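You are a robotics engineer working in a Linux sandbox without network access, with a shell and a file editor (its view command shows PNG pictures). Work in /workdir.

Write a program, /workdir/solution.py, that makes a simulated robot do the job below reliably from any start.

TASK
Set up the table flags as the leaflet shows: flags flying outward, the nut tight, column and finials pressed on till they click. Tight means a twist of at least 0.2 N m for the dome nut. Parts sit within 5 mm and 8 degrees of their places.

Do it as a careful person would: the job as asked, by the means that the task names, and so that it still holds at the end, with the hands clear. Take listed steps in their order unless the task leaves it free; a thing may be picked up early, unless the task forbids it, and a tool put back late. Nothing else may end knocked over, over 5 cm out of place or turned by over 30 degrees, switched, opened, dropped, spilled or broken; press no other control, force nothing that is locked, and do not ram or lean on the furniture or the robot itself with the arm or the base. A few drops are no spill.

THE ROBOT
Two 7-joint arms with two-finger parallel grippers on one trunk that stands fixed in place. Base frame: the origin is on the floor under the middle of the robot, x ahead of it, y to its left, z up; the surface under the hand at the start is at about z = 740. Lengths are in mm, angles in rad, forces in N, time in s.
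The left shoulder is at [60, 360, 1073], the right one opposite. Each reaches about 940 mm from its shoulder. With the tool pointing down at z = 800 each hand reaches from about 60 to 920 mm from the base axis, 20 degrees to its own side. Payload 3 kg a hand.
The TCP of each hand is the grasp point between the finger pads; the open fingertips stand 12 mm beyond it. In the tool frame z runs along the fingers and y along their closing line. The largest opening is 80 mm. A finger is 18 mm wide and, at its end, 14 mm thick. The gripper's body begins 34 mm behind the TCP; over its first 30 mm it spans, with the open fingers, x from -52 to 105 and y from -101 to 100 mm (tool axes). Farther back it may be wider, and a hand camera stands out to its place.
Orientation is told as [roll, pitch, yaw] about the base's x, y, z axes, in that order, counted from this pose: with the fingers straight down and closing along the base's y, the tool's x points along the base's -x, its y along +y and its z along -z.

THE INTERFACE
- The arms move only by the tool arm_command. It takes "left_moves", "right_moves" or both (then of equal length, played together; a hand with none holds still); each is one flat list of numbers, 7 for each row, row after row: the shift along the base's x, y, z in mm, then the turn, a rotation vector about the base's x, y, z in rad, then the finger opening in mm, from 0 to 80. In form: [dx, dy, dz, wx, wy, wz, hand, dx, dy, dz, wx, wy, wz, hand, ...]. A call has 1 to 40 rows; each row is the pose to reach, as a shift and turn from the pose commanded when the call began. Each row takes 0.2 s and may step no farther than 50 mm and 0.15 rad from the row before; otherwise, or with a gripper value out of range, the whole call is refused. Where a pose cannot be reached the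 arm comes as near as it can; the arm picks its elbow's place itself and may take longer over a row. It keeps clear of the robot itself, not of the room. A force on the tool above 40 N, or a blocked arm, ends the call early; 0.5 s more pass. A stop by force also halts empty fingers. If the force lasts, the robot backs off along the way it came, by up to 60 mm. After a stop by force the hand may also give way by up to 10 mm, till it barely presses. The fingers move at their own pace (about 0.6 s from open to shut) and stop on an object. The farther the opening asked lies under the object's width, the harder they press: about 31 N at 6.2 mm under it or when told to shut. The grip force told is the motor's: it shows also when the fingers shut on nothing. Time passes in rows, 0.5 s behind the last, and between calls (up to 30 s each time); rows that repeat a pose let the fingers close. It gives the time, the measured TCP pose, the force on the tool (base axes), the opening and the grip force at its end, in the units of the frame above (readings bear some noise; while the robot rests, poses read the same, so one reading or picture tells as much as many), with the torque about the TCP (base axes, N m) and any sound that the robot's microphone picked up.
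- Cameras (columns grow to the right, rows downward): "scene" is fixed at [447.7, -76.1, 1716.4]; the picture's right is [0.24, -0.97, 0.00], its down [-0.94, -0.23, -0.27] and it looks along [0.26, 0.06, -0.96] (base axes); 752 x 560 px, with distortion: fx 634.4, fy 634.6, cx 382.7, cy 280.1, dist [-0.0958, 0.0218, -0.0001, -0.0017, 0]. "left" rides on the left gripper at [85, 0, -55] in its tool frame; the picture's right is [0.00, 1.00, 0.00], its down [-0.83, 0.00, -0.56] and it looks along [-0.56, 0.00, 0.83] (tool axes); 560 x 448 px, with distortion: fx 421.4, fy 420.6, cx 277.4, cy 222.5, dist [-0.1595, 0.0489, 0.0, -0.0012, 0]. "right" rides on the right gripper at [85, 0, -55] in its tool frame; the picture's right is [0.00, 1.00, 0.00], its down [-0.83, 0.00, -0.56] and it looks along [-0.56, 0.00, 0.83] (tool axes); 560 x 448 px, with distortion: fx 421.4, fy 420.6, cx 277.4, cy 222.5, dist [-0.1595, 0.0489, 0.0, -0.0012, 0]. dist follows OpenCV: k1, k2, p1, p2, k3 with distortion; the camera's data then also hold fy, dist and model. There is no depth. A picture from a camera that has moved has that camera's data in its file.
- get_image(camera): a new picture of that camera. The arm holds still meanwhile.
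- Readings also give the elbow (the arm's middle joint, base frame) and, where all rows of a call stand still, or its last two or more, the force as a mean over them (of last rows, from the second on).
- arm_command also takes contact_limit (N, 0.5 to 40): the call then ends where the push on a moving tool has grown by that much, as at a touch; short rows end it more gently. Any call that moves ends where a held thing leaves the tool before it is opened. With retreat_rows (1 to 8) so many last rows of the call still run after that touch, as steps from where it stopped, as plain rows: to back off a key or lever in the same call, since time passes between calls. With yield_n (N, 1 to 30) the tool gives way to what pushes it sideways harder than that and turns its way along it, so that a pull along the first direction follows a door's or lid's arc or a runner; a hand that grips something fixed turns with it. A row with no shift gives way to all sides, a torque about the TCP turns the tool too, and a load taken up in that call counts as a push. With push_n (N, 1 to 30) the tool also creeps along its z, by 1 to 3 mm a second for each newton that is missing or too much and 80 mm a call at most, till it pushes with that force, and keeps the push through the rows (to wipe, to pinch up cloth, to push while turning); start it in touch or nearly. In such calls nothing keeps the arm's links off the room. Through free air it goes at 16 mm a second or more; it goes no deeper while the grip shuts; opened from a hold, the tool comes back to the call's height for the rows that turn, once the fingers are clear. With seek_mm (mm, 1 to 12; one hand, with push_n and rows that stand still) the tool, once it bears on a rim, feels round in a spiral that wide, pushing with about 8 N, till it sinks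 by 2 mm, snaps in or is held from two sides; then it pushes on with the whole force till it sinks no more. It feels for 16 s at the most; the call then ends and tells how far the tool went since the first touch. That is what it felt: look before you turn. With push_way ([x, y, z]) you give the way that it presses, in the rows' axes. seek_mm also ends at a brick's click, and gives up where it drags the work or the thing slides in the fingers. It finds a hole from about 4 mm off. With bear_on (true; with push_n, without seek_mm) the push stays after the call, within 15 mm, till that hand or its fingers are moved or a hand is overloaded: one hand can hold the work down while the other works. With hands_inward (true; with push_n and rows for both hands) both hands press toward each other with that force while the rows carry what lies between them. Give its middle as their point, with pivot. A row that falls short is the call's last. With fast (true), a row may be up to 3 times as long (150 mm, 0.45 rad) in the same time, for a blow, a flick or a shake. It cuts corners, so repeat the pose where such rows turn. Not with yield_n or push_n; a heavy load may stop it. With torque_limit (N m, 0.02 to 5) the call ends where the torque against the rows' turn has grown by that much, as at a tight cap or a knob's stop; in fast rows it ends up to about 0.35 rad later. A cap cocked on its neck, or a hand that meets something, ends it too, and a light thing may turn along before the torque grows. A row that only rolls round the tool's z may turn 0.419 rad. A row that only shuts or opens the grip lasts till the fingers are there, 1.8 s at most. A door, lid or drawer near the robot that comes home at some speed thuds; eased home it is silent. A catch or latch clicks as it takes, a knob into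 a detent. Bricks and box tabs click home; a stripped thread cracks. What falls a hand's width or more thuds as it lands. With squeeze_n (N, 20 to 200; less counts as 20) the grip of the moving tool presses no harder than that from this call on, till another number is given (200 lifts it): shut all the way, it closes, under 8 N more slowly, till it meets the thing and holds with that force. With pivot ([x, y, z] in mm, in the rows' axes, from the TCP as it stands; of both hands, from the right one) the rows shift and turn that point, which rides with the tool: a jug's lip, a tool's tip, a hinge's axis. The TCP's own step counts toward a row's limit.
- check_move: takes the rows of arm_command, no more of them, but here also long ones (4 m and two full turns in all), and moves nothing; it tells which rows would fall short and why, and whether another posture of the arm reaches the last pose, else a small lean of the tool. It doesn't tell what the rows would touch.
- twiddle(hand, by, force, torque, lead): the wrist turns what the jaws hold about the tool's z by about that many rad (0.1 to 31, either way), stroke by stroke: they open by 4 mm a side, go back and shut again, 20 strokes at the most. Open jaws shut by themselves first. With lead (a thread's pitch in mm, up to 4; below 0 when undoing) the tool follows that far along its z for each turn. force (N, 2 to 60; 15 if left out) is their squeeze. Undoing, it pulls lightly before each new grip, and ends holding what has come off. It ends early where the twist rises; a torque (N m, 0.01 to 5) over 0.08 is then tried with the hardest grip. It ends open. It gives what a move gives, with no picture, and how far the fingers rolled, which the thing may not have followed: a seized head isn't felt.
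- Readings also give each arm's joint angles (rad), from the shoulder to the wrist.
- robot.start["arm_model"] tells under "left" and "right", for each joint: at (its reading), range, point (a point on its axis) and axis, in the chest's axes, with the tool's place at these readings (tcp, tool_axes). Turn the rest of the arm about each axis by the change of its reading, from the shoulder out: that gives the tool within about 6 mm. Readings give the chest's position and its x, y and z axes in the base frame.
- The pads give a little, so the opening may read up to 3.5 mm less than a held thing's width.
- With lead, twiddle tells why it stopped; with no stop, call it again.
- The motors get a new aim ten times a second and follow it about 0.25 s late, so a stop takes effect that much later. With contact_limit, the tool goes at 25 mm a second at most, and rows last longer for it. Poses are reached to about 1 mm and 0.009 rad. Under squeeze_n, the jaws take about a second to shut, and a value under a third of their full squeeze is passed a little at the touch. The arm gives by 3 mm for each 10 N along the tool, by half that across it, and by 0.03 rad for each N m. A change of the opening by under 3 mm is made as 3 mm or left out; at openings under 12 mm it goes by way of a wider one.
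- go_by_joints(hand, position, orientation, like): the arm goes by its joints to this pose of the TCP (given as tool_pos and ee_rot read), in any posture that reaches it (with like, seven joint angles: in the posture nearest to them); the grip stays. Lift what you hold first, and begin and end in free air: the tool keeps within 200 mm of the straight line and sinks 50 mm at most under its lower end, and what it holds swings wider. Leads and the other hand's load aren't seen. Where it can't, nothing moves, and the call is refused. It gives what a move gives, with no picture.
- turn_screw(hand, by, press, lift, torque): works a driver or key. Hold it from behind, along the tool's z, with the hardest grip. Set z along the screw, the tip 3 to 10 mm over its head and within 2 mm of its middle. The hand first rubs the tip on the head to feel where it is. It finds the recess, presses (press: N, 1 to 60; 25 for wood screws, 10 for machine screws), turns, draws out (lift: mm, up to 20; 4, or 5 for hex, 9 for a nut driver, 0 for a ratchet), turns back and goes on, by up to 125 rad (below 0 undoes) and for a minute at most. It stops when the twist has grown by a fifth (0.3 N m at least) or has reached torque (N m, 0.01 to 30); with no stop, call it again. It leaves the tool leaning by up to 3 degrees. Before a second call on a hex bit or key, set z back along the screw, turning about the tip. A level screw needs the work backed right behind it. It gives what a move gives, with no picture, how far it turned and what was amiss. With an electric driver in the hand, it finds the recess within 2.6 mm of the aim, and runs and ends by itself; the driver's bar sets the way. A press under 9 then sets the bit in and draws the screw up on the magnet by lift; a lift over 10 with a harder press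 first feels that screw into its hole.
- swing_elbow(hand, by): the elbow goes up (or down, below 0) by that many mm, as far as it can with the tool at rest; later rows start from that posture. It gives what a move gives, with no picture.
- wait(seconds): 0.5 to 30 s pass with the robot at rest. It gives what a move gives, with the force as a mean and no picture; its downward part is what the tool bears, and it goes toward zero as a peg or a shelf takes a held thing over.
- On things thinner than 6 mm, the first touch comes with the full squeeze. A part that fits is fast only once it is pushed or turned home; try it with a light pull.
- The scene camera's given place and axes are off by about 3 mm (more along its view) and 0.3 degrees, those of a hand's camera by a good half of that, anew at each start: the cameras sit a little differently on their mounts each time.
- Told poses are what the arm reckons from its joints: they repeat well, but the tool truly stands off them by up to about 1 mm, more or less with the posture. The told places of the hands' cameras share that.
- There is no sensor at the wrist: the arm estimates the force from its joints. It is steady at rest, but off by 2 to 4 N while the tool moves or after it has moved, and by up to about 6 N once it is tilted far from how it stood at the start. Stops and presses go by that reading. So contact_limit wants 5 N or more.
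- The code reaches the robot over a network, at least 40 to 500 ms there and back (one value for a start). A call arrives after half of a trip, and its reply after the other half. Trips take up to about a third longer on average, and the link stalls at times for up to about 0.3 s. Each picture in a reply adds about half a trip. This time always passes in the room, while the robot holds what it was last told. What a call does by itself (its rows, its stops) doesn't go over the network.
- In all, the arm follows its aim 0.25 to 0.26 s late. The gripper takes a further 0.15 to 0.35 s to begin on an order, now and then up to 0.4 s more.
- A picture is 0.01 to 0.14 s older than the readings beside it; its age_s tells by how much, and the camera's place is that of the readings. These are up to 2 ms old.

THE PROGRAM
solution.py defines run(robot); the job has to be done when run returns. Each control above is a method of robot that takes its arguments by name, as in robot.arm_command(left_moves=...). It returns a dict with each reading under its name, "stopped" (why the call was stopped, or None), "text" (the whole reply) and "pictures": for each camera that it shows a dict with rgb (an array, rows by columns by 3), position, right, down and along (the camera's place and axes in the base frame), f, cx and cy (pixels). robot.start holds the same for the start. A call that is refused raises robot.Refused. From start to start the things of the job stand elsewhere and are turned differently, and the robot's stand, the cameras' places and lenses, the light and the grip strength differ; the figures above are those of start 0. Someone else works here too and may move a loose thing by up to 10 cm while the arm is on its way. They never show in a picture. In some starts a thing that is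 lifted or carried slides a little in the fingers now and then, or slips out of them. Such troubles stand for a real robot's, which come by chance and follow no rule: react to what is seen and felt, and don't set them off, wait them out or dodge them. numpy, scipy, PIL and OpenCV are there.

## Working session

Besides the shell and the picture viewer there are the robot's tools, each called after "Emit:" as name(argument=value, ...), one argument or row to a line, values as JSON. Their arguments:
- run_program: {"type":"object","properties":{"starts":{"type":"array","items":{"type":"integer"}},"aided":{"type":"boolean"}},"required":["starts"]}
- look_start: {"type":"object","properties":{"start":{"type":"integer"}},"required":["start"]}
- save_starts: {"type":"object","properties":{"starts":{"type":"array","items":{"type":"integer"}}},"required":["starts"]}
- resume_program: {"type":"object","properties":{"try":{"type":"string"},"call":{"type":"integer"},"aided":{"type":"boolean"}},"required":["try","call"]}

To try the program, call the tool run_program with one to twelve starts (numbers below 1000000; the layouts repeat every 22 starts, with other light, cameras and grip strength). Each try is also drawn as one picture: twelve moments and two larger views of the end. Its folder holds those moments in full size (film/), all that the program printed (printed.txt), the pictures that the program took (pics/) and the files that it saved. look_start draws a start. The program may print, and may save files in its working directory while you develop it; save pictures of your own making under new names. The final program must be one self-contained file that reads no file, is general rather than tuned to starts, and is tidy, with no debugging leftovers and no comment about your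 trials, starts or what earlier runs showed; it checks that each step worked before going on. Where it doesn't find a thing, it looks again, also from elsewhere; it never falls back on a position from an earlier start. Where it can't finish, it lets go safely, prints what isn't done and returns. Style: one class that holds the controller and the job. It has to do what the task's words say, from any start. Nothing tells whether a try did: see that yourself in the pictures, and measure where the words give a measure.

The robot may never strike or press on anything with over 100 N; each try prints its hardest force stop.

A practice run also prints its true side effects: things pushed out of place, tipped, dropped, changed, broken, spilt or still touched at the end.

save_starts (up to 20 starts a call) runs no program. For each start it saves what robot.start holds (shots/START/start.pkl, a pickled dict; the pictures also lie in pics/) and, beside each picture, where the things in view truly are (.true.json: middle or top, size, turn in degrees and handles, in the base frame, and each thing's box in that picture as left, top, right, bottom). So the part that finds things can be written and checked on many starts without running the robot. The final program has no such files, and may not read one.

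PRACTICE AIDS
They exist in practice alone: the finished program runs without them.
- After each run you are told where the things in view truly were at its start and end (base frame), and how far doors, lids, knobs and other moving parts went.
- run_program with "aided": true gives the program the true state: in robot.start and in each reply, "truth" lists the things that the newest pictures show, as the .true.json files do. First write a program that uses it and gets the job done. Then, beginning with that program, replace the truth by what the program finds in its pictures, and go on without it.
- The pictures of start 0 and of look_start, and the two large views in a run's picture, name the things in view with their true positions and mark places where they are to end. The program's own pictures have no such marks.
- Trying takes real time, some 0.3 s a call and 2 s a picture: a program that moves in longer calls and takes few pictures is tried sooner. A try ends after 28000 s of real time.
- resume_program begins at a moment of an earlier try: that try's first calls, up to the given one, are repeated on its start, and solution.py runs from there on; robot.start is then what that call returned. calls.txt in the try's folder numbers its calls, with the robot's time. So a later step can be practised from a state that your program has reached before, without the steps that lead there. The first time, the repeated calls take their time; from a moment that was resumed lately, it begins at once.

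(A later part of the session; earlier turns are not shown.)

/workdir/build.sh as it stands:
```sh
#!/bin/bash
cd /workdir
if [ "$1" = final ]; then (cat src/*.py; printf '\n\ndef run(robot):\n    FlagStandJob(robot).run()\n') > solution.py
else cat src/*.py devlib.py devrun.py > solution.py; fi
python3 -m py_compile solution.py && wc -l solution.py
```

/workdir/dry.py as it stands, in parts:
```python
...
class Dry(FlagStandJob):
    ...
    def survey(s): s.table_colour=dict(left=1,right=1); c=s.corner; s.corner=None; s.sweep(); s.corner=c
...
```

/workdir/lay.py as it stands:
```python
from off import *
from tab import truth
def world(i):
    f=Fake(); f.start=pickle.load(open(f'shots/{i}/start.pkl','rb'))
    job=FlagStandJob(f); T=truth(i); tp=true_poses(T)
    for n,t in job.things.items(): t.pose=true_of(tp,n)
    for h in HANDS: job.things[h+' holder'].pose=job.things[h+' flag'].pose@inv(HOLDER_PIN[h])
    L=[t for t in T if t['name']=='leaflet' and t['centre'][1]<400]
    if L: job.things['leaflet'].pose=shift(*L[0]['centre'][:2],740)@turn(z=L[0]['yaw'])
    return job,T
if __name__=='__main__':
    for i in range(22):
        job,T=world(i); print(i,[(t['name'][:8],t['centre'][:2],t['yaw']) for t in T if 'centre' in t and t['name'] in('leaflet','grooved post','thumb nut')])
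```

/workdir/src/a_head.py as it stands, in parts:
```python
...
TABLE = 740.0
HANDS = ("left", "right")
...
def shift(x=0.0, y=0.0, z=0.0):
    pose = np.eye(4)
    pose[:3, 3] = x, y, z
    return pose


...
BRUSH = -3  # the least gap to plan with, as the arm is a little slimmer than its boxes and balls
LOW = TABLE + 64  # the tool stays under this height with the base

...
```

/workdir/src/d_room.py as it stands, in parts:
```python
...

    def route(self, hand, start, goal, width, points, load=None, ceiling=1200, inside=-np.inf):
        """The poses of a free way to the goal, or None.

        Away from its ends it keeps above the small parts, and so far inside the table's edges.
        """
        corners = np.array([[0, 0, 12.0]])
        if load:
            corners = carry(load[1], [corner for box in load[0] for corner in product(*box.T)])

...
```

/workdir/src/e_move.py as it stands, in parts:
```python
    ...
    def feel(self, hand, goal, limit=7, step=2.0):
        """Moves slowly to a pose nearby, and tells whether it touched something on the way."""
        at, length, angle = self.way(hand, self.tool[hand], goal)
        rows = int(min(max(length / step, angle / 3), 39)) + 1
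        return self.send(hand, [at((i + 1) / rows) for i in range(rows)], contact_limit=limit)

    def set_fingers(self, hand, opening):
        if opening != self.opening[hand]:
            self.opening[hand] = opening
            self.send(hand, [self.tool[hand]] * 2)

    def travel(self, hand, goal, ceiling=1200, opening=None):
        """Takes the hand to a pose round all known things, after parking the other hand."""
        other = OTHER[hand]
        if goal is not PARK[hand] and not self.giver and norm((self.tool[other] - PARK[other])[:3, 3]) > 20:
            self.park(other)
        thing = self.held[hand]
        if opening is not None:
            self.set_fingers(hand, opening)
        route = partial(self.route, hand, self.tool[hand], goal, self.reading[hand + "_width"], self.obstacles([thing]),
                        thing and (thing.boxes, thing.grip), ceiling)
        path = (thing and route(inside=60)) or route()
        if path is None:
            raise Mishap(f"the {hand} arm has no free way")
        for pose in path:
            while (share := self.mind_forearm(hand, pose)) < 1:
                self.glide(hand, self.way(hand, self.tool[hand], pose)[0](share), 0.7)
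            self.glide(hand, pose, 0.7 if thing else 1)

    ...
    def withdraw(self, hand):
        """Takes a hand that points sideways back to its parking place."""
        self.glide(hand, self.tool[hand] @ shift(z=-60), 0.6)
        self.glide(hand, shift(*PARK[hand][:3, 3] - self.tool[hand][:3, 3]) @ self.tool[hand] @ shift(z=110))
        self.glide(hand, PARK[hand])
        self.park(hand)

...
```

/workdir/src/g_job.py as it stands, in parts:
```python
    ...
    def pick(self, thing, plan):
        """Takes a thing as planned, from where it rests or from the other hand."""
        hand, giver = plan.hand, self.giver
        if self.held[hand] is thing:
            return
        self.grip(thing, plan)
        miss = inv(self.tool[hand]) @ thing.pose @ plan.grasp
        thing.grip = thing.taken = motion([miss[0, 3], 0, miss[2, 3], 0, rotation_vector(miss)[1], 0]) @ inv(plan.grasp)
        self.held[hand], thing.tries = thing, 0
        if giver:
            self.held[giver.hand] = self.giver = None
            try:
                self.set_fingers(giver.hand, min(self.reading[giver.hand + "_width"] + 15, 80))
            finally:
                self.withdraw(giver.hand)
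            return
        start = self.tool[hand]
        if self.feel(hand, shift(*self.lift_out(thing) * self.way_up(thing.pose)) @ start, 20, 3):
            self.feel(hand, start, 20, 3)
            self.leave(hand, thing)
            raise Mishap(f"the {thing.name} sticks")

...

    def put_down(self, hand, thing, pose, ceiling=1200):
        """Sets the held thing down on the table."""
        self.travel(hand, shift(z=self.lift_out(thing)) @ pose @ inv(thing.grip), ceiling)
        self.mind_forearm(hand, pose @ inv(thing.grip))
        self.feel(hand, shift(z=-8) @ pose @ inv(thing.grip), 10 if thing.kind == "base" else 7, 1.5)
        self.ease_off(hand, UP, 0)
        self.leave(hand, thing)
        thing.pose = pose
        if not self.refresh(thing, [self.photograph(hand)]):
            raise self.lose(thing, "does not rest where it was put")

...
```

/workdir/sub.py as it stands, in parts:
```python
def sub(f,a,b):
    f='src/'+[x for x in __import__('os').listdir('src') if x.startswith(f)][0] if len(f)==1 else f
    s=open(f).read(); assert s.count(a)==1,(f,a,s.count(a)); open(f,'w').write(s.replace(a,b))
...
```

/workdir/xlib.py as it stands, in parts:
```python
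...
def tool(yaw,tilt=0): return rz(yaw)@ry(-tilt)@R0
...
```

```bash
cd /workdir && cat sub.py dry.py dry2.py dry3.py off.py
```

```text
def sub(f,a,b):
    f='src/'+[x for x in __import__('os').listdir('src') if x.startswith(f)][0] if len(f)==1 else f
    s=open(f).read(); assert s.count(a)==1,(f,a,s.count(a)); open(f,'w').write(s.replace(a,b))
def between(f,a,b,new):
    import os
    f='src/'+[x for x in os.listdir('src') if x.startswith(f)][0]; s=open(f).read(); i=s.index(a); j=s.index(b,i) if b else len(s)
    open(f,'w').write(s[:i]+new+s[j:])
from lay import *
import traceback
from multiprocessing import Pool
LEAF={1:(1009,-45,-84),2:(1085,-171,-79),4:(1050,98,-96),5:(1045,-53,-83),6:(998,48,-93)}
for d in glob.glob('runs/*/leaf.txt'): LEAF[int(d.split('start')[1].split('/')[0])%22]=eval(open(d).read())
CORNER=eval(open('corners.txt').read())
class Dry(FlagStandJob):
    def track(s,hand,q,T,n=2):
        for _ in range(n):
            P,J=s.linkage(hand,q); q=q+np.linalg.pinv(J)@np.r_[(T-P)[:3,3],rotation_vector(T@inv(P))]
        R=np.array(s.robot.start['arm_model'][hand]['range']); s.lim|={int(i)+1 for i in np.flatnonzero((q<R[:,0])|(q>R[:,1]))}
        return q
    def by_joints(s,hand,position,orientation,like):
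        s.na+=1; q0=np.array(s.reading[hand+'_joint angles']); q=s.track(hand,np.array(like),s.tool[hand],3); s.reading[hand+'_joint angles']=q.tolist()
        s.dev=max(s.dev,norm((s.linkage(hand,(q+q0)/2)[0]-s.tool[hand])[:3,3]))
    def note(s,r): pass
    def send(s,hand,poses,**o):
        q=np.array(s.reading[hand+'_joint angles']); pts=s.obstacles(s.held.values())
        for T in poses:
            q=s.track(hand,q,T)
            if s.held[hand]: s.inl=min(s.inl,s.inland(T[:3,3]))
            if not(s.giver and s.giver.hand==hand): s.gap=min(s.gap,s.arm_gap(hand,T,pts,np.degrees(q[6])))
        s.reading[hand+'_joint angles']=q.tolist()
        s.set_tool(hand,poses[-1]); s.reading=dict(s.reading); s.heard='snap'; s.reading[hand+'_width']=s.opening[hand] or s.w; s.reading['stopped']=None; return False
    def photograph(s,h): return None
    def refresh(s,*a,**k): return True
    def refit_grip(s,*a): return False
    def survey(s): s.table_colour=dict(left=1,right=1); c=s.corner; s.corner=None; s.sweep(); s.corner=c
    def screw_on(s,*a): s.tight=True
    def locate(s,*a): return True
    def pick(s,t,p):
        o=s.opening_for(t,p.grasp); s.w=min(o-10+5*(o==80),75); s.out.append(f"{t.name[0] if ' ' in t.name else ''}{t.kind[:3]}:{p.hand[0].upper()}{p.cost:.0f}/{np.degrees(np.arccos(np.clip(-p.grasp[2,2],-1,1))):.0f}"); s.out[-1]+=(f'g{s.clearance(p.hand,p.source@p.grasp,o,s.giver.points):.1f}@{p.grasp[:3,3].round()}' if s.giver else ''); super().pick(t,p)
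    def put_down(s,h,t,p,*a): s.out[-1]+=f">{p[0,3]:.0f},{p[1,3]:.0f}"+(f",{heading(p[:,0]):.0f}" if t.kind=='base' else ''); super().put_down(h,t,p,*a)
def make(i):
    job,T=world(i%22); job.__class__=Dry; job.out=[]; job.lim=set(); job.na=job.dev=0; job.gap=30; job.inl=99; job.robot.go_by_joints=job.by_joints; job.robot.Refused=KeyError; L=job.things['leaflet']; b=job.things['base'].pose
    for t in job.things.values():
        if t.kind in('flag','pole','sign'): t.pose=job.storage(t)
    if i%22 in LEAF: x,y,a=LEAF[i%22]; L.pose=shift(x,y,740)@turn(z=a)
    else:
        L.pose=shift(b[0,3]+240,b[1,3],740)@turn(z=-90)
        while job.least_gap(L.boxes,L.pose,np.concatenate([carry(t.pose,t.points) for t in job.known([L])]))<20: L.pose=shift(5)@L.pose
    job.corner=np.array(CORNER.get(i%22,(501.,-300)))
    return job
def one(i):
    job=make(i); t0=time.process_time()
    if any(t.pose is None for t in job.things.values()): return f'{i} missing {[t.name for t in job.things.values() if t.pose is None]}'
    import off; off.print=lambda *a:job.out.append('!!'+' '.join(map(str,a)))
    try: job.run()
    except Exception as e: job.out.append('FAIL '+(repr(e) if isinstance(e,Mishap) else " ".join(traceback.format_exc().split())[-170:]))
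    return f"{i} {time.process_time()-t0:.0f}s gap{job.gap:.0f} in{job.inl:.0f} al{job.na}/{job.dev:.1f} {job.lim or ''} "+(' '.join(x for x in job.out if '>' in x or '!' in x or 'FAIL' in x or 'g' in x[5:] or int(x.split(':')[1][1:].split('/')[0])>13)).replace('!!The table flags are set up.','OK')[:330]
if __name__=='__main__':
    for r in Pool(2).imap(one,eval(sys.argv[1])): print(r,flush=True)
from dry import *
import off
FLAT=dict(column=(90,0),yoke=(93,0),nut=(90,0),finial=(91,0),pole=(92,0),flag=(90,-2.3),sign=(90,0))
def one2(i):
    job=make(i); rng=np.random.default_rng(i); off.print=lambda *a:job.out.append('!!'+' '.join(map(str,a))); job.survey(); R=[]; done=set()
    while job.due():
        t=job.due()
        if job.site is not None and norm((job.site-job.things['base'].pose))<1 and t.name not in done and (not KINDS or t.kind in KINDS):
            done.add(t.name); old=t.pose; r=FLAT[t.kind]; rest=turn(x=r[0]*rng.choice([1,-1]))@turn(z=r[1]); rest=shift(*-carry(rest,t.middle)[:2],740-carry(rest,t.points)[:,2].min())@rest
            for k in range(999):
                xy=old[:2,3]+rng.random()*(job.seat(t)[1]-old)[:2,3]+rng.normal(size=2)*50; p=shift(*xy)@turn(z=rng.uniform(0,360))@rest
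                if job.has_room(t,p) and job.least_gap(t.boxes,p,job.obstacles([t]))>2 and job.inland(xy)>10: break
            t.pose=p; t.taken=SAME; job.out=[]; t0=time.process_time(); gap=job.least_gap(t.boxes,p,job.obstacles([t]))
            try:
                for k in range(8):
                    if not t.fitted: job.advance()
            except Exception as e: job.out.append('FAIL '+(str(e) if isinstance(e,Mishap) else " ".join(traceback.format_exc().split())[-200:]))
            R.append((t.kind,t.fitted,f"{i} {t.name} {xy.round()} gap{gap:.0f} {time.process_time()-t0:.0f}s "+' '.join(job.out)))
            if not t.fitted:
                job.held=dict.fromkeys(HANDS); job.giver=t.grip=None; t.pose=old; job.tool=dict(PARK)
        else: job.advance()
    return R
KINDS=sys.argv[2:]
if __name__=='__main__':
    A=sum(Pool(2).map(one2,eval(sys.argv[1]),1),[])
    for k in FLAT:
        B=[a for a in A if a[0]==k]; print(k,sum(a[1] for a in B),'/',len(B))
        for a in [a for a in B if a[1]][:2]+[a for a in B if not a[1]][:4]: print('   ',a[2][:260])
from dry import *
import off
# can a fallen part be got at? realistic places: near the start of its way, often rolled up to something
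FLAT=dict(column=(90,0),yoke=(93,0),nut=(90,0),finial=(91,0),pole=(92,0),flag=(90,-2.3),sign=(90,0))
def trial(job,t,goal,rng):
    old=t.pose; r=FLAT[t.kind] if t.kind!='nut' or rng.random()<.5 else (0,0); rest=turn(x=r[0]*rng.choice([1,-1]))@turn(z=r[1]); rest=shift(*-carry(rest,t.middle)[:2],740-carry(rest,t.points)[:,2].min())@rest
    pts=job.obstacles([t]); sub=t.points[::3]
    def gap(p): q=carry(p,sub); return min(job.gaps_to(o,q).min() for o in job.known([t]))
    for k in range(999):
        xy=old[:2,3]+rng.random()**2*(goal-old)[:2,3]+rng.normal(size=2)*35; p=shift(*xy)@turn(z=rng.uniform(0,360))@rest
        if job.inland(xy)<10: continue
        ok=False
        for z in (0,12.5,18.5):
            if gap(shift(z=z)@p)>.3 and (z==0 or min(job.gaps_to(o,np.array([[*xy,740+z-1.5]]))[0] for o in job.known([t]) if o.kind in('base','holder'))<0): ok=True; p=shift(z=z)@p; break
        if ok: break
    if t.period==1 and r[0] and z==0:
        d=np.cross(p[:3,2],UP)*rng.choice([1,-1])
        for k in range(int(rng.random()*100)):
            if gap(shift(*d)@p)<.3 or job.inland(p[:3,3]+d)<15 or p[0,3]>930: break
            p=shift(*d)@p
    if t.period==1: p=p@turn(z=heading(p[2]))
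    g=gap(p)
    with job.imagining():
        t.pose=p; t0=time.process_time()
        pl=job.plan(t,[p],grasps=(job.side_grasps if job.lies(t) else job.grasps)(t,True),lift=12)
        return t.kind,bool(pl),f"{t.name} {carry(p,t.middle).round()} ax{p[:3,2].round(1)} gap{g:.0f} {time.process_time()-t0:.0f}s",time.process_time()-t0,{n:x.pose for n,x in job.things.items()},t.name
def one3(i):
    job=make(i); rng=np.random.default_rng(i); off.print=lambda *a:0; R=[]
    try: S=pickle.load(open(f'v/st{i}.pkl','rb'))
    except OSError:
        S=[]; pick=job.pick
        def spy(t,p):
            if t.kind!='base': S.append((t.name,p.target,{n:x.pose for n,x in job.things.items()}))
            pick(t,p)
        job.pick=spy; job.run(); pickle.dump(S,open(f'v/st{i}.pkl','wb')); job=make(i)
    for n,goal,poses in S:
        for k,p in poses.items(): job.things[k].pose=p
        t=job.things[n]
        if not KINDS or t.kind in KINDS: R+=[(i,*trial(job,t,goal,rng)) for k in range(3 if t.kind in TIP_SPOTS else 1)]
    return R
KINDS=sys.argv[2:]
if __name__=='__main__':
    A=sum(Pool(2).map(one3,eval(sys.argv[1]),1),[]); pickle.dump([a for a in A if not a[2]],open('v/fails.pkl','wb'))
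    for k in FLAT:
        B=[a for a in A if a[1]==k]
        if B: print(k,sum(a[2] for a in B),'/',len(B),f'{max(a[4] for a in B):.0f}s')
        for a in [a for a in B if not a[2]][:4]: print('   ',a[0],a[3][:260])
import pickle,glob,time,sys
exec(''.join(open(f).read() for f in sorted(glob.glob('src/*.py')))+open('devlib.py').read())
from mont import mont
np.set_printoptions(precision=2,suppress=True,linewidth=200)
class Fake:
    start={}
    def get_image(s,camera): return {'pictures':{camera:s.p}}
def load(job,q):
    job.robot.p=q['pic']; job.reading=q['state']; return job.photograph(q['cam'])
def overlay(job,view,items,size=400,crop=True,gain=1.5):
    uv=np.concatenate([job.edges_seen(t,p,view,2.5)[1] for t,p in items]); uv=uv[job.lookup(view.open,uv)>0]
    h,w=view.rgb.shape[:2]
    x0,y0,x1,y1=(*np.maximum(uv.min(0)-12,0).astype(int),*np.minimum(uv.max(0)+12,[w,h]).astype(int)) if crop and len(uv) else (0,0,w,h)
    sc=size/max(x1-x0,y1-y0)
    rgb=view.rgb*gain*100/job.table_colour[view.hand].mean(); rgb=rgb*(1-(view.open[...,None]==0)*np.array([0,.3,0]))
    im=cv2.resize(np.clip(rgb[y0:y1,x0:x1,::-1],0,255).astype(np.uint8),None,fx=sc,fy=sc,interpolation=cv2.INTER_CUBIC)
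    for u in (uv-[x0,y0]+.5)*sc-.5: cv2.circle(im,tuple(np.round(u).astype(int).tolist()),int(sc>2),(0,255,0),-1)
    return np.ascontiguousarray(im[::-1,::-1])
```

```bash
cd /workdir && export OMP_NUM_THREADS=1 OPENBLAS_NUM_THREADS=1 && cp -r src src_bak5 && python3 - <<'E'
from sub import *
sub('d','load=None, ceiling=1200,','load=None, ceiling=HIGH,')
sub('e','goal, ceiling=1200,','goal, ceiling=HIGH,')
sub('g','pose, ceiling=1200)','pose, ceiling=HIGH)')
sub('a','LOW = TABLE + 64  # the tool stays under this height with the base','LOW, HIGH = TABLE + 64, 1300  # the tool stays under these heights, with the base and otherwise')
sub('g','''                self.withdraw(giver.hand)
            self.survey()
''','''                self.withdraw(giver.hand)
            for hand in HANDS:
                if self.opening[hand] == 0:
                    self.set_fingers(hand, 16)
                    self.feel(hand, self.tool[hand] @ shift(z=-45), 10, 5)
            self.survey()
''')
E
python3 dry.py "[0,1]" && ./build.sh final
```

```text
0 20s gap7 in24 al15/1.8  bas:R2/0>710,-73,-90 sig:L18/10 OK
1 18s gap24 in47 al13/1.1  bas:R4/0>710,-34,-90 OK
1927 solution.py
```

Emit:
run_program(
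  starts=[200,201,202,203,204,205,206,207,208,209,210,211],
)

```text
start 200: the program ran to its end; ended at 896 s after 425 calls; force stops 0; side effects: none; picture: runs/035_start200/film.png
truly, at the start (base frame, mm): flag stand base middle [774.0, -84.0, 756.0], turned 19.0 degrees; two socket yoke middle [622.0, -8.0, 760.0], turned -95.0 degrees; flag pole middle [836.0, 132.0, 847.0], turned -51.0 degrees; blue flag middle [761.0, 138.0, 789.0], turned 129.0 degrees; flag pole middle [826.0, -284.0, 847.0], turned -110.0 degrees; red flag middle [759.0, -310.0, 789.0], turned -110.0 degrees; welcome sign middle [727.0, 104.0, 770.0], turned -51.0 degrees; square column middle [606.0, 106.0, 773.0], turned 114.0 degrees; dome nut middle [635.0, -332.0, 750.0], turned -26.0 degrees; spear finial middle [581.0, -41.0, 755.0], turned -129.0 degrees; spear finial middle [584.0, -173.0, 755.0], turned -164.0 degrees; flag holder middle [768.0, 137.0, 763.0], turned -51.0 degrees; flag holder middle [765.0, -307.0, 763.0], turned -110.0 degrees; grooved post middle [825.0, 481.0, 834.0], turned -90.0 degrees; thumb nut middle [705.0, 480.0, 748.0], turned 180.0 degrees
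truly, at the end (base frame, mm): flag stand base middle [690.0, -87.0, 756.0], turned -121.0 degrees; two socket yoke middle [700.0, -93.0, 824.0], turned -121.0 degrees; flag pole middle [734.0, -37.0, 902.0], turned -32.0 degrees; blue flag middle [765.0, 17.0, 930.0], turned 59.0 degrees; flag pole middle [666.0, -149.0, 902.0], turned -120.0 degrees; red flag middle [635.0, -204.0, 930.0], turned -120.0 degrees; welcome sign middle [660.0, -69.0, 776.0], turned -121.0 degrees; square column middle [700.0, -93.0, 791.0], turned 60.0 degrees; dome nut middle [700.0, -93.0, 825.0], turned 5.0 degrees; spear finial middle [745.0, -18.0, 998.0], turned -89.0 degrees; spear finial middle [655.0, -168.0, 998.0], turned -103.0 degrees
the nut is not where it was
The table flags are set up.

start 201: the program ran to its end; ended at 1029 s after 461 calls; force stops 0; side effects: none; picture: runs/035_start201/film.png
truly, at the start (base frame, mm): flag stand base middle [818.0, 111.0, 756.0], turned -21.0 degrees; two socket yoke middle [913.0, 304.0, 760.0], turned -103.0 degrees; flag pole middle [822.0, 359.0, 847.0], turned -58.0 degrees; blue flag middle [748.0, 373.0, 789.0], turned 123.0 degrees; flag pole middle [782.0, -36.0, 847.0], turned -81.0 degrees; red flag middle [736.0, -92.0, 789.0], turned -81.0 degrees; welcome sign middle [711.0, 344.0, 770.0], turned -57.0 degrees; square column middle [621.0, 205.0, 773.0], turned -58.0 degrees; dome nut middle [610.0, 88.0, 750.0], turned 108.0 degrees; spear finial middle [675.0, 188.0, 755.0], turned -56.0 degrees; spear finial middle [614.0, 160.0, 755.0], turned -168.0 degrees; flag holder middle [740.0, -86.0, 763.0], turned -81.0 degrees
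truly, at the end (base frame, mm): flag stand base middle [730.0, 102.0, 756.0], turned -106.0 degrees; two socket yoke middle [742.0, 99.0, 824.0], turned -107.0 degrees; flag pole middle [761.0, 161.0, 902.0], turned -45.0 degrees; blue flag middle [777.0, 222.0, 930.0], turned 75.0 degrees; flag pole middle [723.0, 36.0, 902.0], turned -106.0 degrees; red flag middle [706.0, -24.0, 930.0], turned -106.0 degrees; welcome sign middle [698.0, 112.0, 776.0], turned -106.0 degrees; square column middle [742.0, 99.0, 791.0], turned -16.0 degrees; dome nut middle [742.0, 99.0, 825.0], turned 24.0 degrees; spear finial middle [767.0, 182.0, 998.0], turned -114.0 degrees; spear finial middle [717.0, 15.0, 998.0], turned -132.0 degrees
the nut jams on its thread
The table flags are set up.

start 202: the program ran to its end; ended at 1323 s after 548 calls; force stops 0; side effects: none; picture: runs/035_start202/film.png
truly, at the start (base frame, mm): flag stand base middle [796.0, 69.0, 756.0], turned -169.0 degrees; two socket yoke middle [610.0, 0.0, 760.0], turned 92.0 degrees; flag pole middle [793.0, 288.0, 847.0], turned -61.0 degrees; blue flag middle [721.0, 307.0, 789.0], turned 119.0 degrees; flag pole middle [831.0, -113.0, 847.0], turned -118.0 degrees; red flag middle [761.0, -130.0, 789.0], turned -118.0 degrees; welcome sign middle [682.0, 280.0, 770.0], turned -61.0 degrees; square column middle [580.0, 232.0, 773.0], turned 140.0 degrees; dome nut middle [592.0, -89.0, 750.0], turned 91.0 degrees; spear finial middle [609.0, 93.0, 755.0], turned 85.0 degrees; spear finial middle [515.0, 58.0, 755.0], turned 119.0 degrees; flag holder middle [768.0, -128.0, 763.0], turned -118.0 degrees; flag holder middle [727.0, 305.0, 763.0], turned -61.0 degrees
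truly, at the end (base frame, mm): flag stand base middle [711.0, 88.0, 756.0], turned -105.0 degrees; two socket yoke middle [723.0, 85.0, 824.0], turned 75.0 degrees; flag pole middle [740.0, 148.0, 902.0], turned -74.0 degrees; blue flag middle [756.0, 208.0, 930.0], turned 75.0 degrees; flag pole middle [706.0, 21.0, 902.0], turned -120.0 degrees; red flag middle [690.0, -39.0, 930.0], turned -105.0 degrees; welcome sign middle [678.0, 97.0, 776.0], turned -105.0 degrees; square column middle [723.0, 85.0, 791.0], turned 165.0 degrees; dome nut middle [723.0, 85.0, 825.0], turned 4.0 degrees; spear finial middle [745.0, 169.0, 998.0], turned 171.0 degrees; spear finial middle [701.0, 0.0, 998.0], turned 154.0 degrees
the yoke slipped out of the fingers
the yoke has slid in the fingers
the left flag slipped out of the fingers
The table flags are set up.

start 203: the program ran to its end; ended at 1051 s after 460 calls; force stops 0; side effects: none; picture: runs/035_start203/film.png
truly, at the start (base frame, mm): flag stand base middle [776.0, -31.0, 756.0], turned -180.0 degrees; two socket yoke middle [590.0, 121.0, 760.0], turned 112.0 degrees; flag pole middle [798.0, 145.0, 847.0], turned -87.0 degrees; blue flag middle [741.0, 194.0, 789.0], turned 93.0 degrees; flag pole middle [797.0, -208.0, 847.0], turned -77.0 degrees; red flag middle [755.0, -267.0, 789.0], turned -77.0 degrees; welcome sign middle [694.0, 187.0, 770.0], turned -87.0 degrees; square column middle [893.0, 91.0, 773.0], turned 139.0 degrees; dome nut middle [603.0, -136.0, 750.0], turned 81.0 degrees; spear finial middle [899.0, 149.0, 755.0], turned 69.0 degrees; spear finial middle [541.0, -108.0, 755.0], turned 7.0 degrees; flag holder middle [759.0, -261.0, 763.0], turned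 -77.0 degrees; flag holder middle [746.0, 190.0, 763.0], turned -87.0 degrees
truly, at the end (base frame, mm): flag stand base middle [692.0, -55.0, 756.0], turned -76.0 degrees; two socket yoke middle [704.0, -52.0, 824.0], turned 103.0 degrees; flag pole middle [689.0, 12.0, 902.0], turned -77.0 degrees; blue flag middle [675.0, 73.0, 930.0], turned 103.0 degrees; flag pole middle [719.0, -116.0, 902.0], turned -76.0 degrees; red flag middle [734.0, -177.0, 930.0], turned -76.0 degrees; welcome sign middle [659.0, -62.0, 776.0], turned -76.0 degrees; square column middle [703.0, -52.0, 791.0], turned -76.0 degrees; dome nut middle [703.0, -52.0, 825.0], turned 134.0 degrees; spear finial middle [684.0, 33.0, 998.0], turned 107.0 degrees; spear finial middle [724.0, -137.0, 998.0], turned -66.0 degrees
The table flags are set up.

start 204: the program ran to its end; ended at 1489 s after 634 calls; force stops 0; side effects: none; picture: runs/035_start204/film.png
truly, at the start (base frame, mm): flag stand base middle [756.0, 25.0, 756.0], turned -98.0 degrees; two socket yoke middle [613.0, 41.0, 760.0], turned -44.0 degrees; flag pole middle [779.0, 203.0, 847.0], turned -108.0 degrees; blue flag middle [744.0, 269.0, 789.0], turned 72.0 degrees; flag pole middle [699.0, -145.0, 847.0], turned -104.0 degrees; red flag middle [635.0, -178.0, 789.0], turned -104.0 degrees; welcome sign middle [698.0, 279.0, 770.0], turned -108.0 degrees; square column middle [545.0, 246.0, 773.0], turned 83.0 degrees; dome nut middle [594.0, 186.0, 750.0], turned -64.0 degrees; spear finial middle [596.0, 119.0, 755.0], turned 41.0 degrees; spear finial middle [585.0, 239.0, 755.0], turned -171.0 degrees; flag holder middle [747.0, 263.0, 763.0], turned -108.0 degrees;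 flag holder middle [641.0, -175.0, 763.0], turned -104.0 degrees; thumb nut middle [655.0, 580.0, 748.0], turned 180.0 degrees; grooved post middle [775.0, 581.0, 834.0], turned -90.0 degrees; grooved post middle [775.0, 646.0, 834.0], turned -90.0 degrees
truly, at the end (base frame, mm): flag stand base middle [731.0, 24.0, 756.0], turned -93.0 degrees; two socket yoke middle [743.0, 23.0, 824.0], turned -93.0 degrees; flag pole middle [747.0, 89.0, 902.0], turned -9.0 degrees; blue flag middle [749.0, 151.0, 930.0], turned 88.0 degrees; flag pole middle [740.0, -42.0, 902.0], turned -93.0 degrees; red flag middle [737.0, -104.0, 930.0], turned -93.0 degrees; welcome sign middle [697.0, 26.0, 776.0], turned -93.0 degrees; square column middle [743.0, 24.0, 791.0], turned 87.0 degrees; dome nut middle [743.0, 24.0, 825.0], turned -143.0 degrees; spear finial middle [739.0, -64.0, 998.0], turned 83.0 degrees; spear finial middle [748.0, 111.0, 998.0], turned 128.0 degrees
the yoke slipped out of the fingers
the left pole slipped out of the fingers
the yoke is not where it was
the yoke is not where it was
the yoke is not where it was
the right finial slipped out of the fingers
The table flags are set up.

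start 205: the program ran to its end; ended at 897 s after 424 calls; force stops 0; side effects: none; picture: runs/035_start205/film.png
truly, at the start (base frame, mm): flag stand base middle [727.0, 16.0, 756.0], turned -90.0 degrees; two socket yoke middle [587.0, 58.0, 760.0], turned -30.0 degrees; flag pole middle [769.0, 209.0, 847.0], turned -97.0 degrees; blue flag middle [721.0, 267.0, 789.0], turned 83.0 degrees; flag pole middle [823.0, -144.0, 847.0], turned -73.0 degrees; red flag middle [785.0, -205.0, 789.0], turned -73.0 degrees; welcome sign middle [674.0, 268.0, 770.0], turned -97.0 degrees; square column middle [669.0, 379.0, 773.0], turned 56.0 degrees; dome nut middle [825.0, 45.0, 750.0], turned 99.0 degrees; spear finial middle [584.0, 151.0, 755.0], turned 6.0 degrees; spear finial middle [634.0, -254.0, 755.0], turned -140.0 degrees; flag holder middle [725.0, 262.0, 763.0], turned -97.0 degrees; flag holder middle [788.0, -199.0, 763.0], turned -73.0 degrees; grooved post middle [775.0, 581.0, 834.0], turned -90.0 degrees
truly, at the end (base frame, mm): flag stand base middle [711.0, 13.0, 756.0], turned -91.0 degrees; two socket yoke middle [723.0, 12.0, 824.0], turned -92.0 degrees; flag pole middle [725.0, 78.0, 902.0], turned -108.0 degrees; blue flag middle [726.0, 140.0, 930.0], turned 88.0 degrees; flag pole middle [721.0, -53.0, 902.0], turned -91.0 degrees; red flag middle [720.0, -116.0, 930.0], turned -91.0 degrees; welcome sign middle [677.0, 14.0, 776.0], turned -91.0 degrees; square column middle [723.0, 12.0, 791.0], turned -1.0 degrees; dome nut middle [723.0, 12.0, 825.0], turned 174.0 degrees; spear finial middle [725.0, 100.0, 998.0], turned -41.0 degrees; spear finial middle [720.0, -75.0, 998.0], turned -86.0 degrees
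The table flags are set up.

start 206: the program ran to its end; ended at 1249 s after 508 calls; force stops 0; side effects: none; picture: runs/035_start206/film.png
truly, at the start (base frame, mm): flag stand base middle [739.0, -9.0, 756.0], turned 163.0 degrees; two socket yoke middle [599.0, 182.0, 760.0], turned -13.0 degrees; flag pole middle [801.0, 168.0, 847.0], turned -102.0 degrees; blue flag middle [758.0, 230.0, 789.0], turned 78.0 degrees; flag pole middle [706.0, -183.0, 847.0], turned -52.0 degrees; red flag middle [692.0, -254.0, 789.0], turned -52.0 degrees; welcome sign middle [711.0, 235.0, 770.0], turned -102.0 degrees; square column middle [826.0, 105.0, 773.0], turned 125.0 degrees; dome nut middle [540.0, 7.0, 750.0], turned 148.0 degrees; spear finial middle [570.0, 121.0, 755.0], turned 75.0 degrees; spear finial middle [644.0, -118.0, 755.0], turned 49.0 degrees; flag holder middle [693.0, -247.0, 763.0], turned -52.0 degrees; flag holder middle [762.0, 224.0, 763.0], turned -102.0 degrees; grooved post middle [775.0, 531.0, 834.0], turned -90.0 degrees; thumb nut middle [655.0, 530.0, 748.0], turned 180.0 degrees
truly, at the end (base frame, mm): flag stand base middle [691.0, -9.0, 756.0], turned -105.0 degrees; two socket yoke middle [703.0, -12.0, 824.0], turned -105.0 degrees; flag pole middle [720.0, 51.0, 902.0], turned -92.0 degrees; blue flag middle [736.0, 111.0, 930.0], turned 75.0 degrees; flag pole middle [686.0, -76.0, 902.0], turned -29.0 degrees; red flag middle [670.0, -136.0, 930.0], turned -105.0 degrees; welcome sign middle [659.0, 0.0, 776.0], turned -105.0 degrees; square column middle [703.0, -12.0, 791.0], turned 75.0 degrees; dome nut middle [703.0, -12.0, 825.0], turned 165.0 degrees; spear finial middle [726.0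, 72.0, 998.0], turned 15.0 degrees; spear finial middle [681.0, -97.0, 998.0], turned 141.0 degrees
the column slipped out of the fingers
the base slipped out of the fingers
The table flags are set up.

start 207: the program ran to its end; ended at 878 s after 408 calls; force stops 0; side effects: none; picture: runs/035_start207/film.png
truly, at the start (base frame, mm): flag stand base middle [815.0, -4.0, 756.0], turned -172.0 degrees; two socket yoke middle [676.0, -46.0, 760.0], turned 96.0 degrees; flag pole middle [806.0, 156.0, 847.0], turned -84.0 degrees; blue flag middle [747.0, 202.0, 789.0], turned 96.0 degrees; flag pole middle [796.0, -177.0, 847.0], turned -65.0 degrees; red flag middle [767.0, -243.0, 789.0], turned -65.0 degrees; welcome sign middle [701.0, 193.0, 770.0], turned -84.0 degrees; square column middle [614.0, -119.0, 773.0], turned -94.0 degrees; dome nut middle [599.0, -59.0, 750.0], turned 8.0 degrees; spear finial middle [639.0, 51.0, 755.0], turned 141.0 degrees; spear finial middle [646.0, -234.0, 755.0], turned -101.0 degrees; flag holder middle [753.0, 198.0, 763.0], turned -84.0 degrees; flag holder middle [770.0, -237.0, 763.0], turned -65.0 degrees
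truly, at the end (base frame, mm): flag stand base middle [710.0, -38.0, 756.0], turned -106.0 degrees; two socket yoke middle [722.0, -41.0, 824.0], turned 74.0 degrees; flag pole middle [740.0, 22.0, 902.0], turned -61.0 degrees; blue flag middle [758.0, 82.0, 930.0], turned 73.0 degrees; flag pole middle [704.0, -104.0, 902.0], turned -77.0 degrees; red flag middle [685.0, -164.0, 930.0], turned -107.0 degrees; welcome sign middle [678.0, -28.0, 776.0], turned -106.0 degrees; square column middle [722.0, -41.0, 791.0], turned -106.0 degrees; dome nut middle [722.0, -41.0, 825.0], turned 47.0 degrees; spear finial middle [747.0, 43.0, 998.0], turned 69.0 degrees; spear finial middle [698.0, -125.0, 998.0], turned -167.0 degrees
The table flags are set up.

start 208: the program ran to its end; ended at 759 s after 383 calls; force stops 0; side effects: none; picture: runs/035_start208/film.png
truly, at the start (base frame, mm): flag stand base middle [783.0, 95.0, 756.0], turned -55.0 degrees; two socket yoke middle [578.0, -57.0, 760.0], turned -94.0 degrees; flag pole middle [792.0, 244.0, 847.0], turned -110.0 degrees; blue flag middle [759.0, 311.0, 789.0], turned 70.0 degrees; flag pole middle [761.0, -66.0, 847.0], turned -65.0 degrees; red flag middle [732.0, -132.0, 789.0], turned -65.0 degrees; welcome sign middle [714.0, 323.0, 770.0], turned -110.0 degrees; square column middle [608.0, 345.0, 773.0], turned -141.0 degrees; dome nut middle [637.0, 155.0, 750.0], turned 128.0 degrees; spear finial middle [559.0, 34.0, 755.0], turned -23.0 degrees; spear finial middle [625.0, 64.0, 755.0], turned 85.0 degrees; flag holder middle [762.0, 305.0, 763.0], turned -110.0 degrees; grooved post middle [775.0, 631.0, 834.0], turned -90.0 degrees; thumb nut middle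 [655.0, 630.0, 748.0], turned 180.0 degrees; flag holder middle [735.0, -126.0, 763.0], turned -65.0 degrees; grooved post middle [775.0, 696.0, 834.0], turned -90.0 degrees
truly, at the end (base frame, mm): flag stand base middle [710.0, 67.0, 756.0], turned -107.0 degrees; two socket yoke middle [722.0, 63.0, 824.0], turned -107.0 degrees; flag pole middle [741.0, 126.0, 902.0], turned -123.0 degrees; blue flag middle [758.0, 186.0, 930.0], turned 74.0 degrees; flag pole middle [703.0, 1.0, 902.0], turned -92.0 degrees; red flag middle [685.0, -59.0, 930.0], turned -106.0 degrees; welcome sign middle [678.0, 77.0, 776.0], turned -107.0 degrees; square column middle [722.0, 63.0, 791.0], turned 163.0 degrees; dome nut middle [722.0, 63.0, 825.0], turned 25.0 degrees; spear finial middle [697.0, -20.0, 999.0], turned 11.0 degrees; spear finial middle [747.0, 147.0, 998.0], turned 158.0 degrees
The table flags are set up.

start 209: the program ran to its end; ended at 939 s after 444 calls; force stops 0; side effects: none; picture: runs/035_start209/film.png
truly, at the start (base frame, mm): flag stand base middle [738.0, 18.0, 756.0], turned -90.0 degrees; two socket yoke middle [575.0, 101.0, 760.0], turned 92.0 degrees; flag pole middle [736.0, 233.0, 847.0], turned -77.0 degrees; blue flag middle [671.0, 272.0, 789.0], turned 103.0 degrees; flag pole middle [814.0, -127.0, 847.0], turned -90.0 degrees; red flag middle [760.0, -174.0, 789.0], turned -90.0 degrees; welcome sign middle [627.0, 257.0, 770.0], turned -77.0 degrees; square column middle [555.0, 199.0, 773.0], turned -69.0 degrees; dome nut middle [646.0, 94.0, 750.0], turned -90.0 degrees; spear finial middle [576.0, -78.0, 755.0], turned 176.0 degrees; spear finial middle [823.0, 86.0, 755.0], turned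 102.0 degrees; flag holder middle [677.0, 268.0, 763.0], turned -77.0 degrees; thumb nut middle [655.0, 580.0, 748.0], turned 180.0 degrees; grooved post middle [775.0, 581.0, 834.0], turned -90.0 degrees; flag holder middle [765.0, -170.0, 763.0], turned -90.0 degrees; thumb nut middle [655.0, 645.0, 748.0], turned 180.0 degrees
truly, at the end (base frame, mm): flag stand base middle [730.0, 48.0, 756.0], turned -90.0 degrees; two socket yoke middle [742.0, 48.0, 824.0], turned 90.0 degrees; flag pole middle [743.0, 113.0, 902.0], turned -75.0 degrees; blue flag middle [745.0, 176.0, 930.0], turned 89.0 degrees; flag pole middle [742.0, -18.0, 902.0], turned -105.0 degrees; red flag middle [743.0, -80.0, 930.0], turned -90.0 degrees; welcome sign middle [696.0, 49.0, 776.0], turned -90.0 degrees; square column middle [742.0, 48.0, 791.0], turned 0.0 degrees; dome nut middle [742.0, 48.0, 825.0], turned 152.0 degrees; spear finial middle [742.0, -39.0, 998.0], turned -133.0 degrees; spear finial middle [744.0, 135.0, 998.0], turned 48.0 degrees
the nut slipped out of the fingers
The table flags are set up.

start 210: the program ran to its end; ended at 1684 s after 640 calls; force stops 1, the hardest at 40 N; side effects: none; picture: runs/035_start210/film.png
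truly, at the start (base frame, mm): flag stand base middle [767.0, -35.0, 756.0], turned 30.0 degrees; two socket yoke middle [592.0, -105.0, 760.0], turned 160.0 degrees; flag pole middle [802.0, 128.0, 847.0], turned -99.0 degrees; blue flag middle [757.0, 189.0, 789.0], turned 81.0 degrees; flag pole middle [802.0, -226.0, 847.0], turned -73.0 degrees; red flag middle [764.0, -288.0, 789.0], turned -73.0 degrees; welcome sign middle [710.0, 192.0, 770.0], turned -99.0 degrees; square column middle [615.0, 111.0, 773.0], turned -152.0 degrees; dome nut middle [833.0, -155.0, 750.0], turned 101.0 degrees; spear finial middle [643.0, 15.0, 755.0], turned 178.0 degrees; spear finial middle [655.0, -186.0, 755.0], turned 15.0 degrees; flag holder middle [761.0, 183.0, 763.0], turned -99.0 degrees; grooved post middle [775.0, 481.0, 834.0], turned -90.0 degrees; flag holder middle [767.0, -282.0, 763.0], turned -73.0 degrees; leaflet middle [1023.0, 49.0, 873.0], turned -80.0 degrees; peg holder middle [775.0, 515.0, 760.0], turned -90.0 degrees
truly, at the end (base frame, mm): flag stand base middle [707.0, -91.0, 756.0], turned -76.0 degrees; two socket yoke middle [719.0, -88.0, 824.0], turned -76.0 degrees; flag pole middle [703.0, -24.0, 902.0], turned -77.0 degrees; blue flag middle [689.0, 37.0, 930.0], turned 103.0 degrees; flag pole middle [735.0, -152.0, 902.0], turned -76.0 degrees; red flag middle [724.0, -207.0, 765.0], turned -168.0 degrees; welcome sign middle [710.0, 191.0, 770.0], turned -99.0 degrees; square column middle [719.0, -88.0, 791.0], turned -166.0 degrees; dome nut middle [719.0, -88.0, 825.0], turned 38.0 degrees; spear finial middle [585.0, 194.0, 755.0], turned -173.0 degrees; spear finial middle [653.0, -184.0, 755.0], turned 15.0 degrees
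the nut slipped out of the fingers
the right arm was stopped on its way
the base slipped out of the fingers
the right flag slipped out of the fingers
no hand can move the right flag
no hand can move the right flag
no hand can move the right flag
no hand can move the right flag
no hand can move the right flag
Not done: the right flag is not fitted, the left finial is not fitted, the right finial is not fitted, the sign is not fitted

start 211: the program ran to its end; ended at 879 s after 435 calls; force stops 0; side effects: none; picture: runs/035_start211/film.png
truly, at the start (base frame, mm): flag stand base middle [746.0, 42.0, 756.0], turned 112.0 degrees; two socket yoke middle [566.0, 126.0, 760.0], turned -66.0 degrees; flag pole middle [794.0, 216.0, 847.0], turned -100.0 degrees; blue flag middle [749.0, 276.0, 789.0], turned 80.0 degrees; flag pole middle [816.0, -124.0, 847.0], turned -90.0 degrees; red flag middle [762.0, -171.0, 789.0], turned -90.0 degrees; welcome sign middle [702.0, 279.0, 770.0], turned -100.0 degrees; square column middle [604.0, 333.0, 773.0], turned -26.0 degrees; dome nut middle [862.0, 135.0, 750.0], turned -55.0 degrees; spear finial middle [639.0, 239.0, 755.0], turned -85.0 degrees; spear finial middle [618.0, -274.0, 755.0], turned -174.0 degrees; flag holder middle [767.0, -167.0, 763.0], turned -90.0 degrees; flag holder middle [753.0, 271.0, 763.0], turned -100.0 degrees
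truly, at the end (base frame, mm): flag stand base middle [690.0, 51.0, 756.0], turned -106.0 degrees; two socket yoke middle [701.0, 48.0, 824.0], turned -106.0 degrees; flag pole middle [719.0, 111.0, 902.0], turned -106.0 degrees; blue flag middle [737.0, 171.0, 930.0], turned 73.0 degrees; flag pole middle [683.0, -15.0, 902.0], turned -105.0 degrees; red flag middle [667.0, -76.0, 930.0], turned -105.0 degrees; welcome sign middle [657.0, 60.0, 776.0], turned -106.0 degrees; square column middle [702.0, 48.0, 791.0], turned -106.0 degrees; dome nut middle [702.0, 48.0, 825.0], turned 23.0 degrees; spear finial middle [725.0, 132.0, 998.0], turned -65.0 degrees; spear finial middle [678.0, -36.0, 998.0], turned -115.0 degrees
The table flags are set up.
```

```bash
cd /workdir; ls runs/035_start210 runs/035_start210/pics | head -20; head -5 runs/035_start210/calls.txt | cut -c1-250; grep -n -i "force\|stop" runs/035_start210/calls.txt | cut -c1-200 | head -20
```

```text
runs/035_start210:
calls.txt
film
film.png
pics
printed.txt
solution.py

runs/035_start210/pics:
000_left.json
000_left.png
000_right.json
000_right.png
000_scene.json
000_scene.png
005_left.json
005_left.png
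007_left.json
007_left.png
012_left.json
1 2.5 s arm_command
2 3.7 s go_by_joints
3 6.1 s arm_command
4 6.5 s get_image
5 9.6 s arm_command
```

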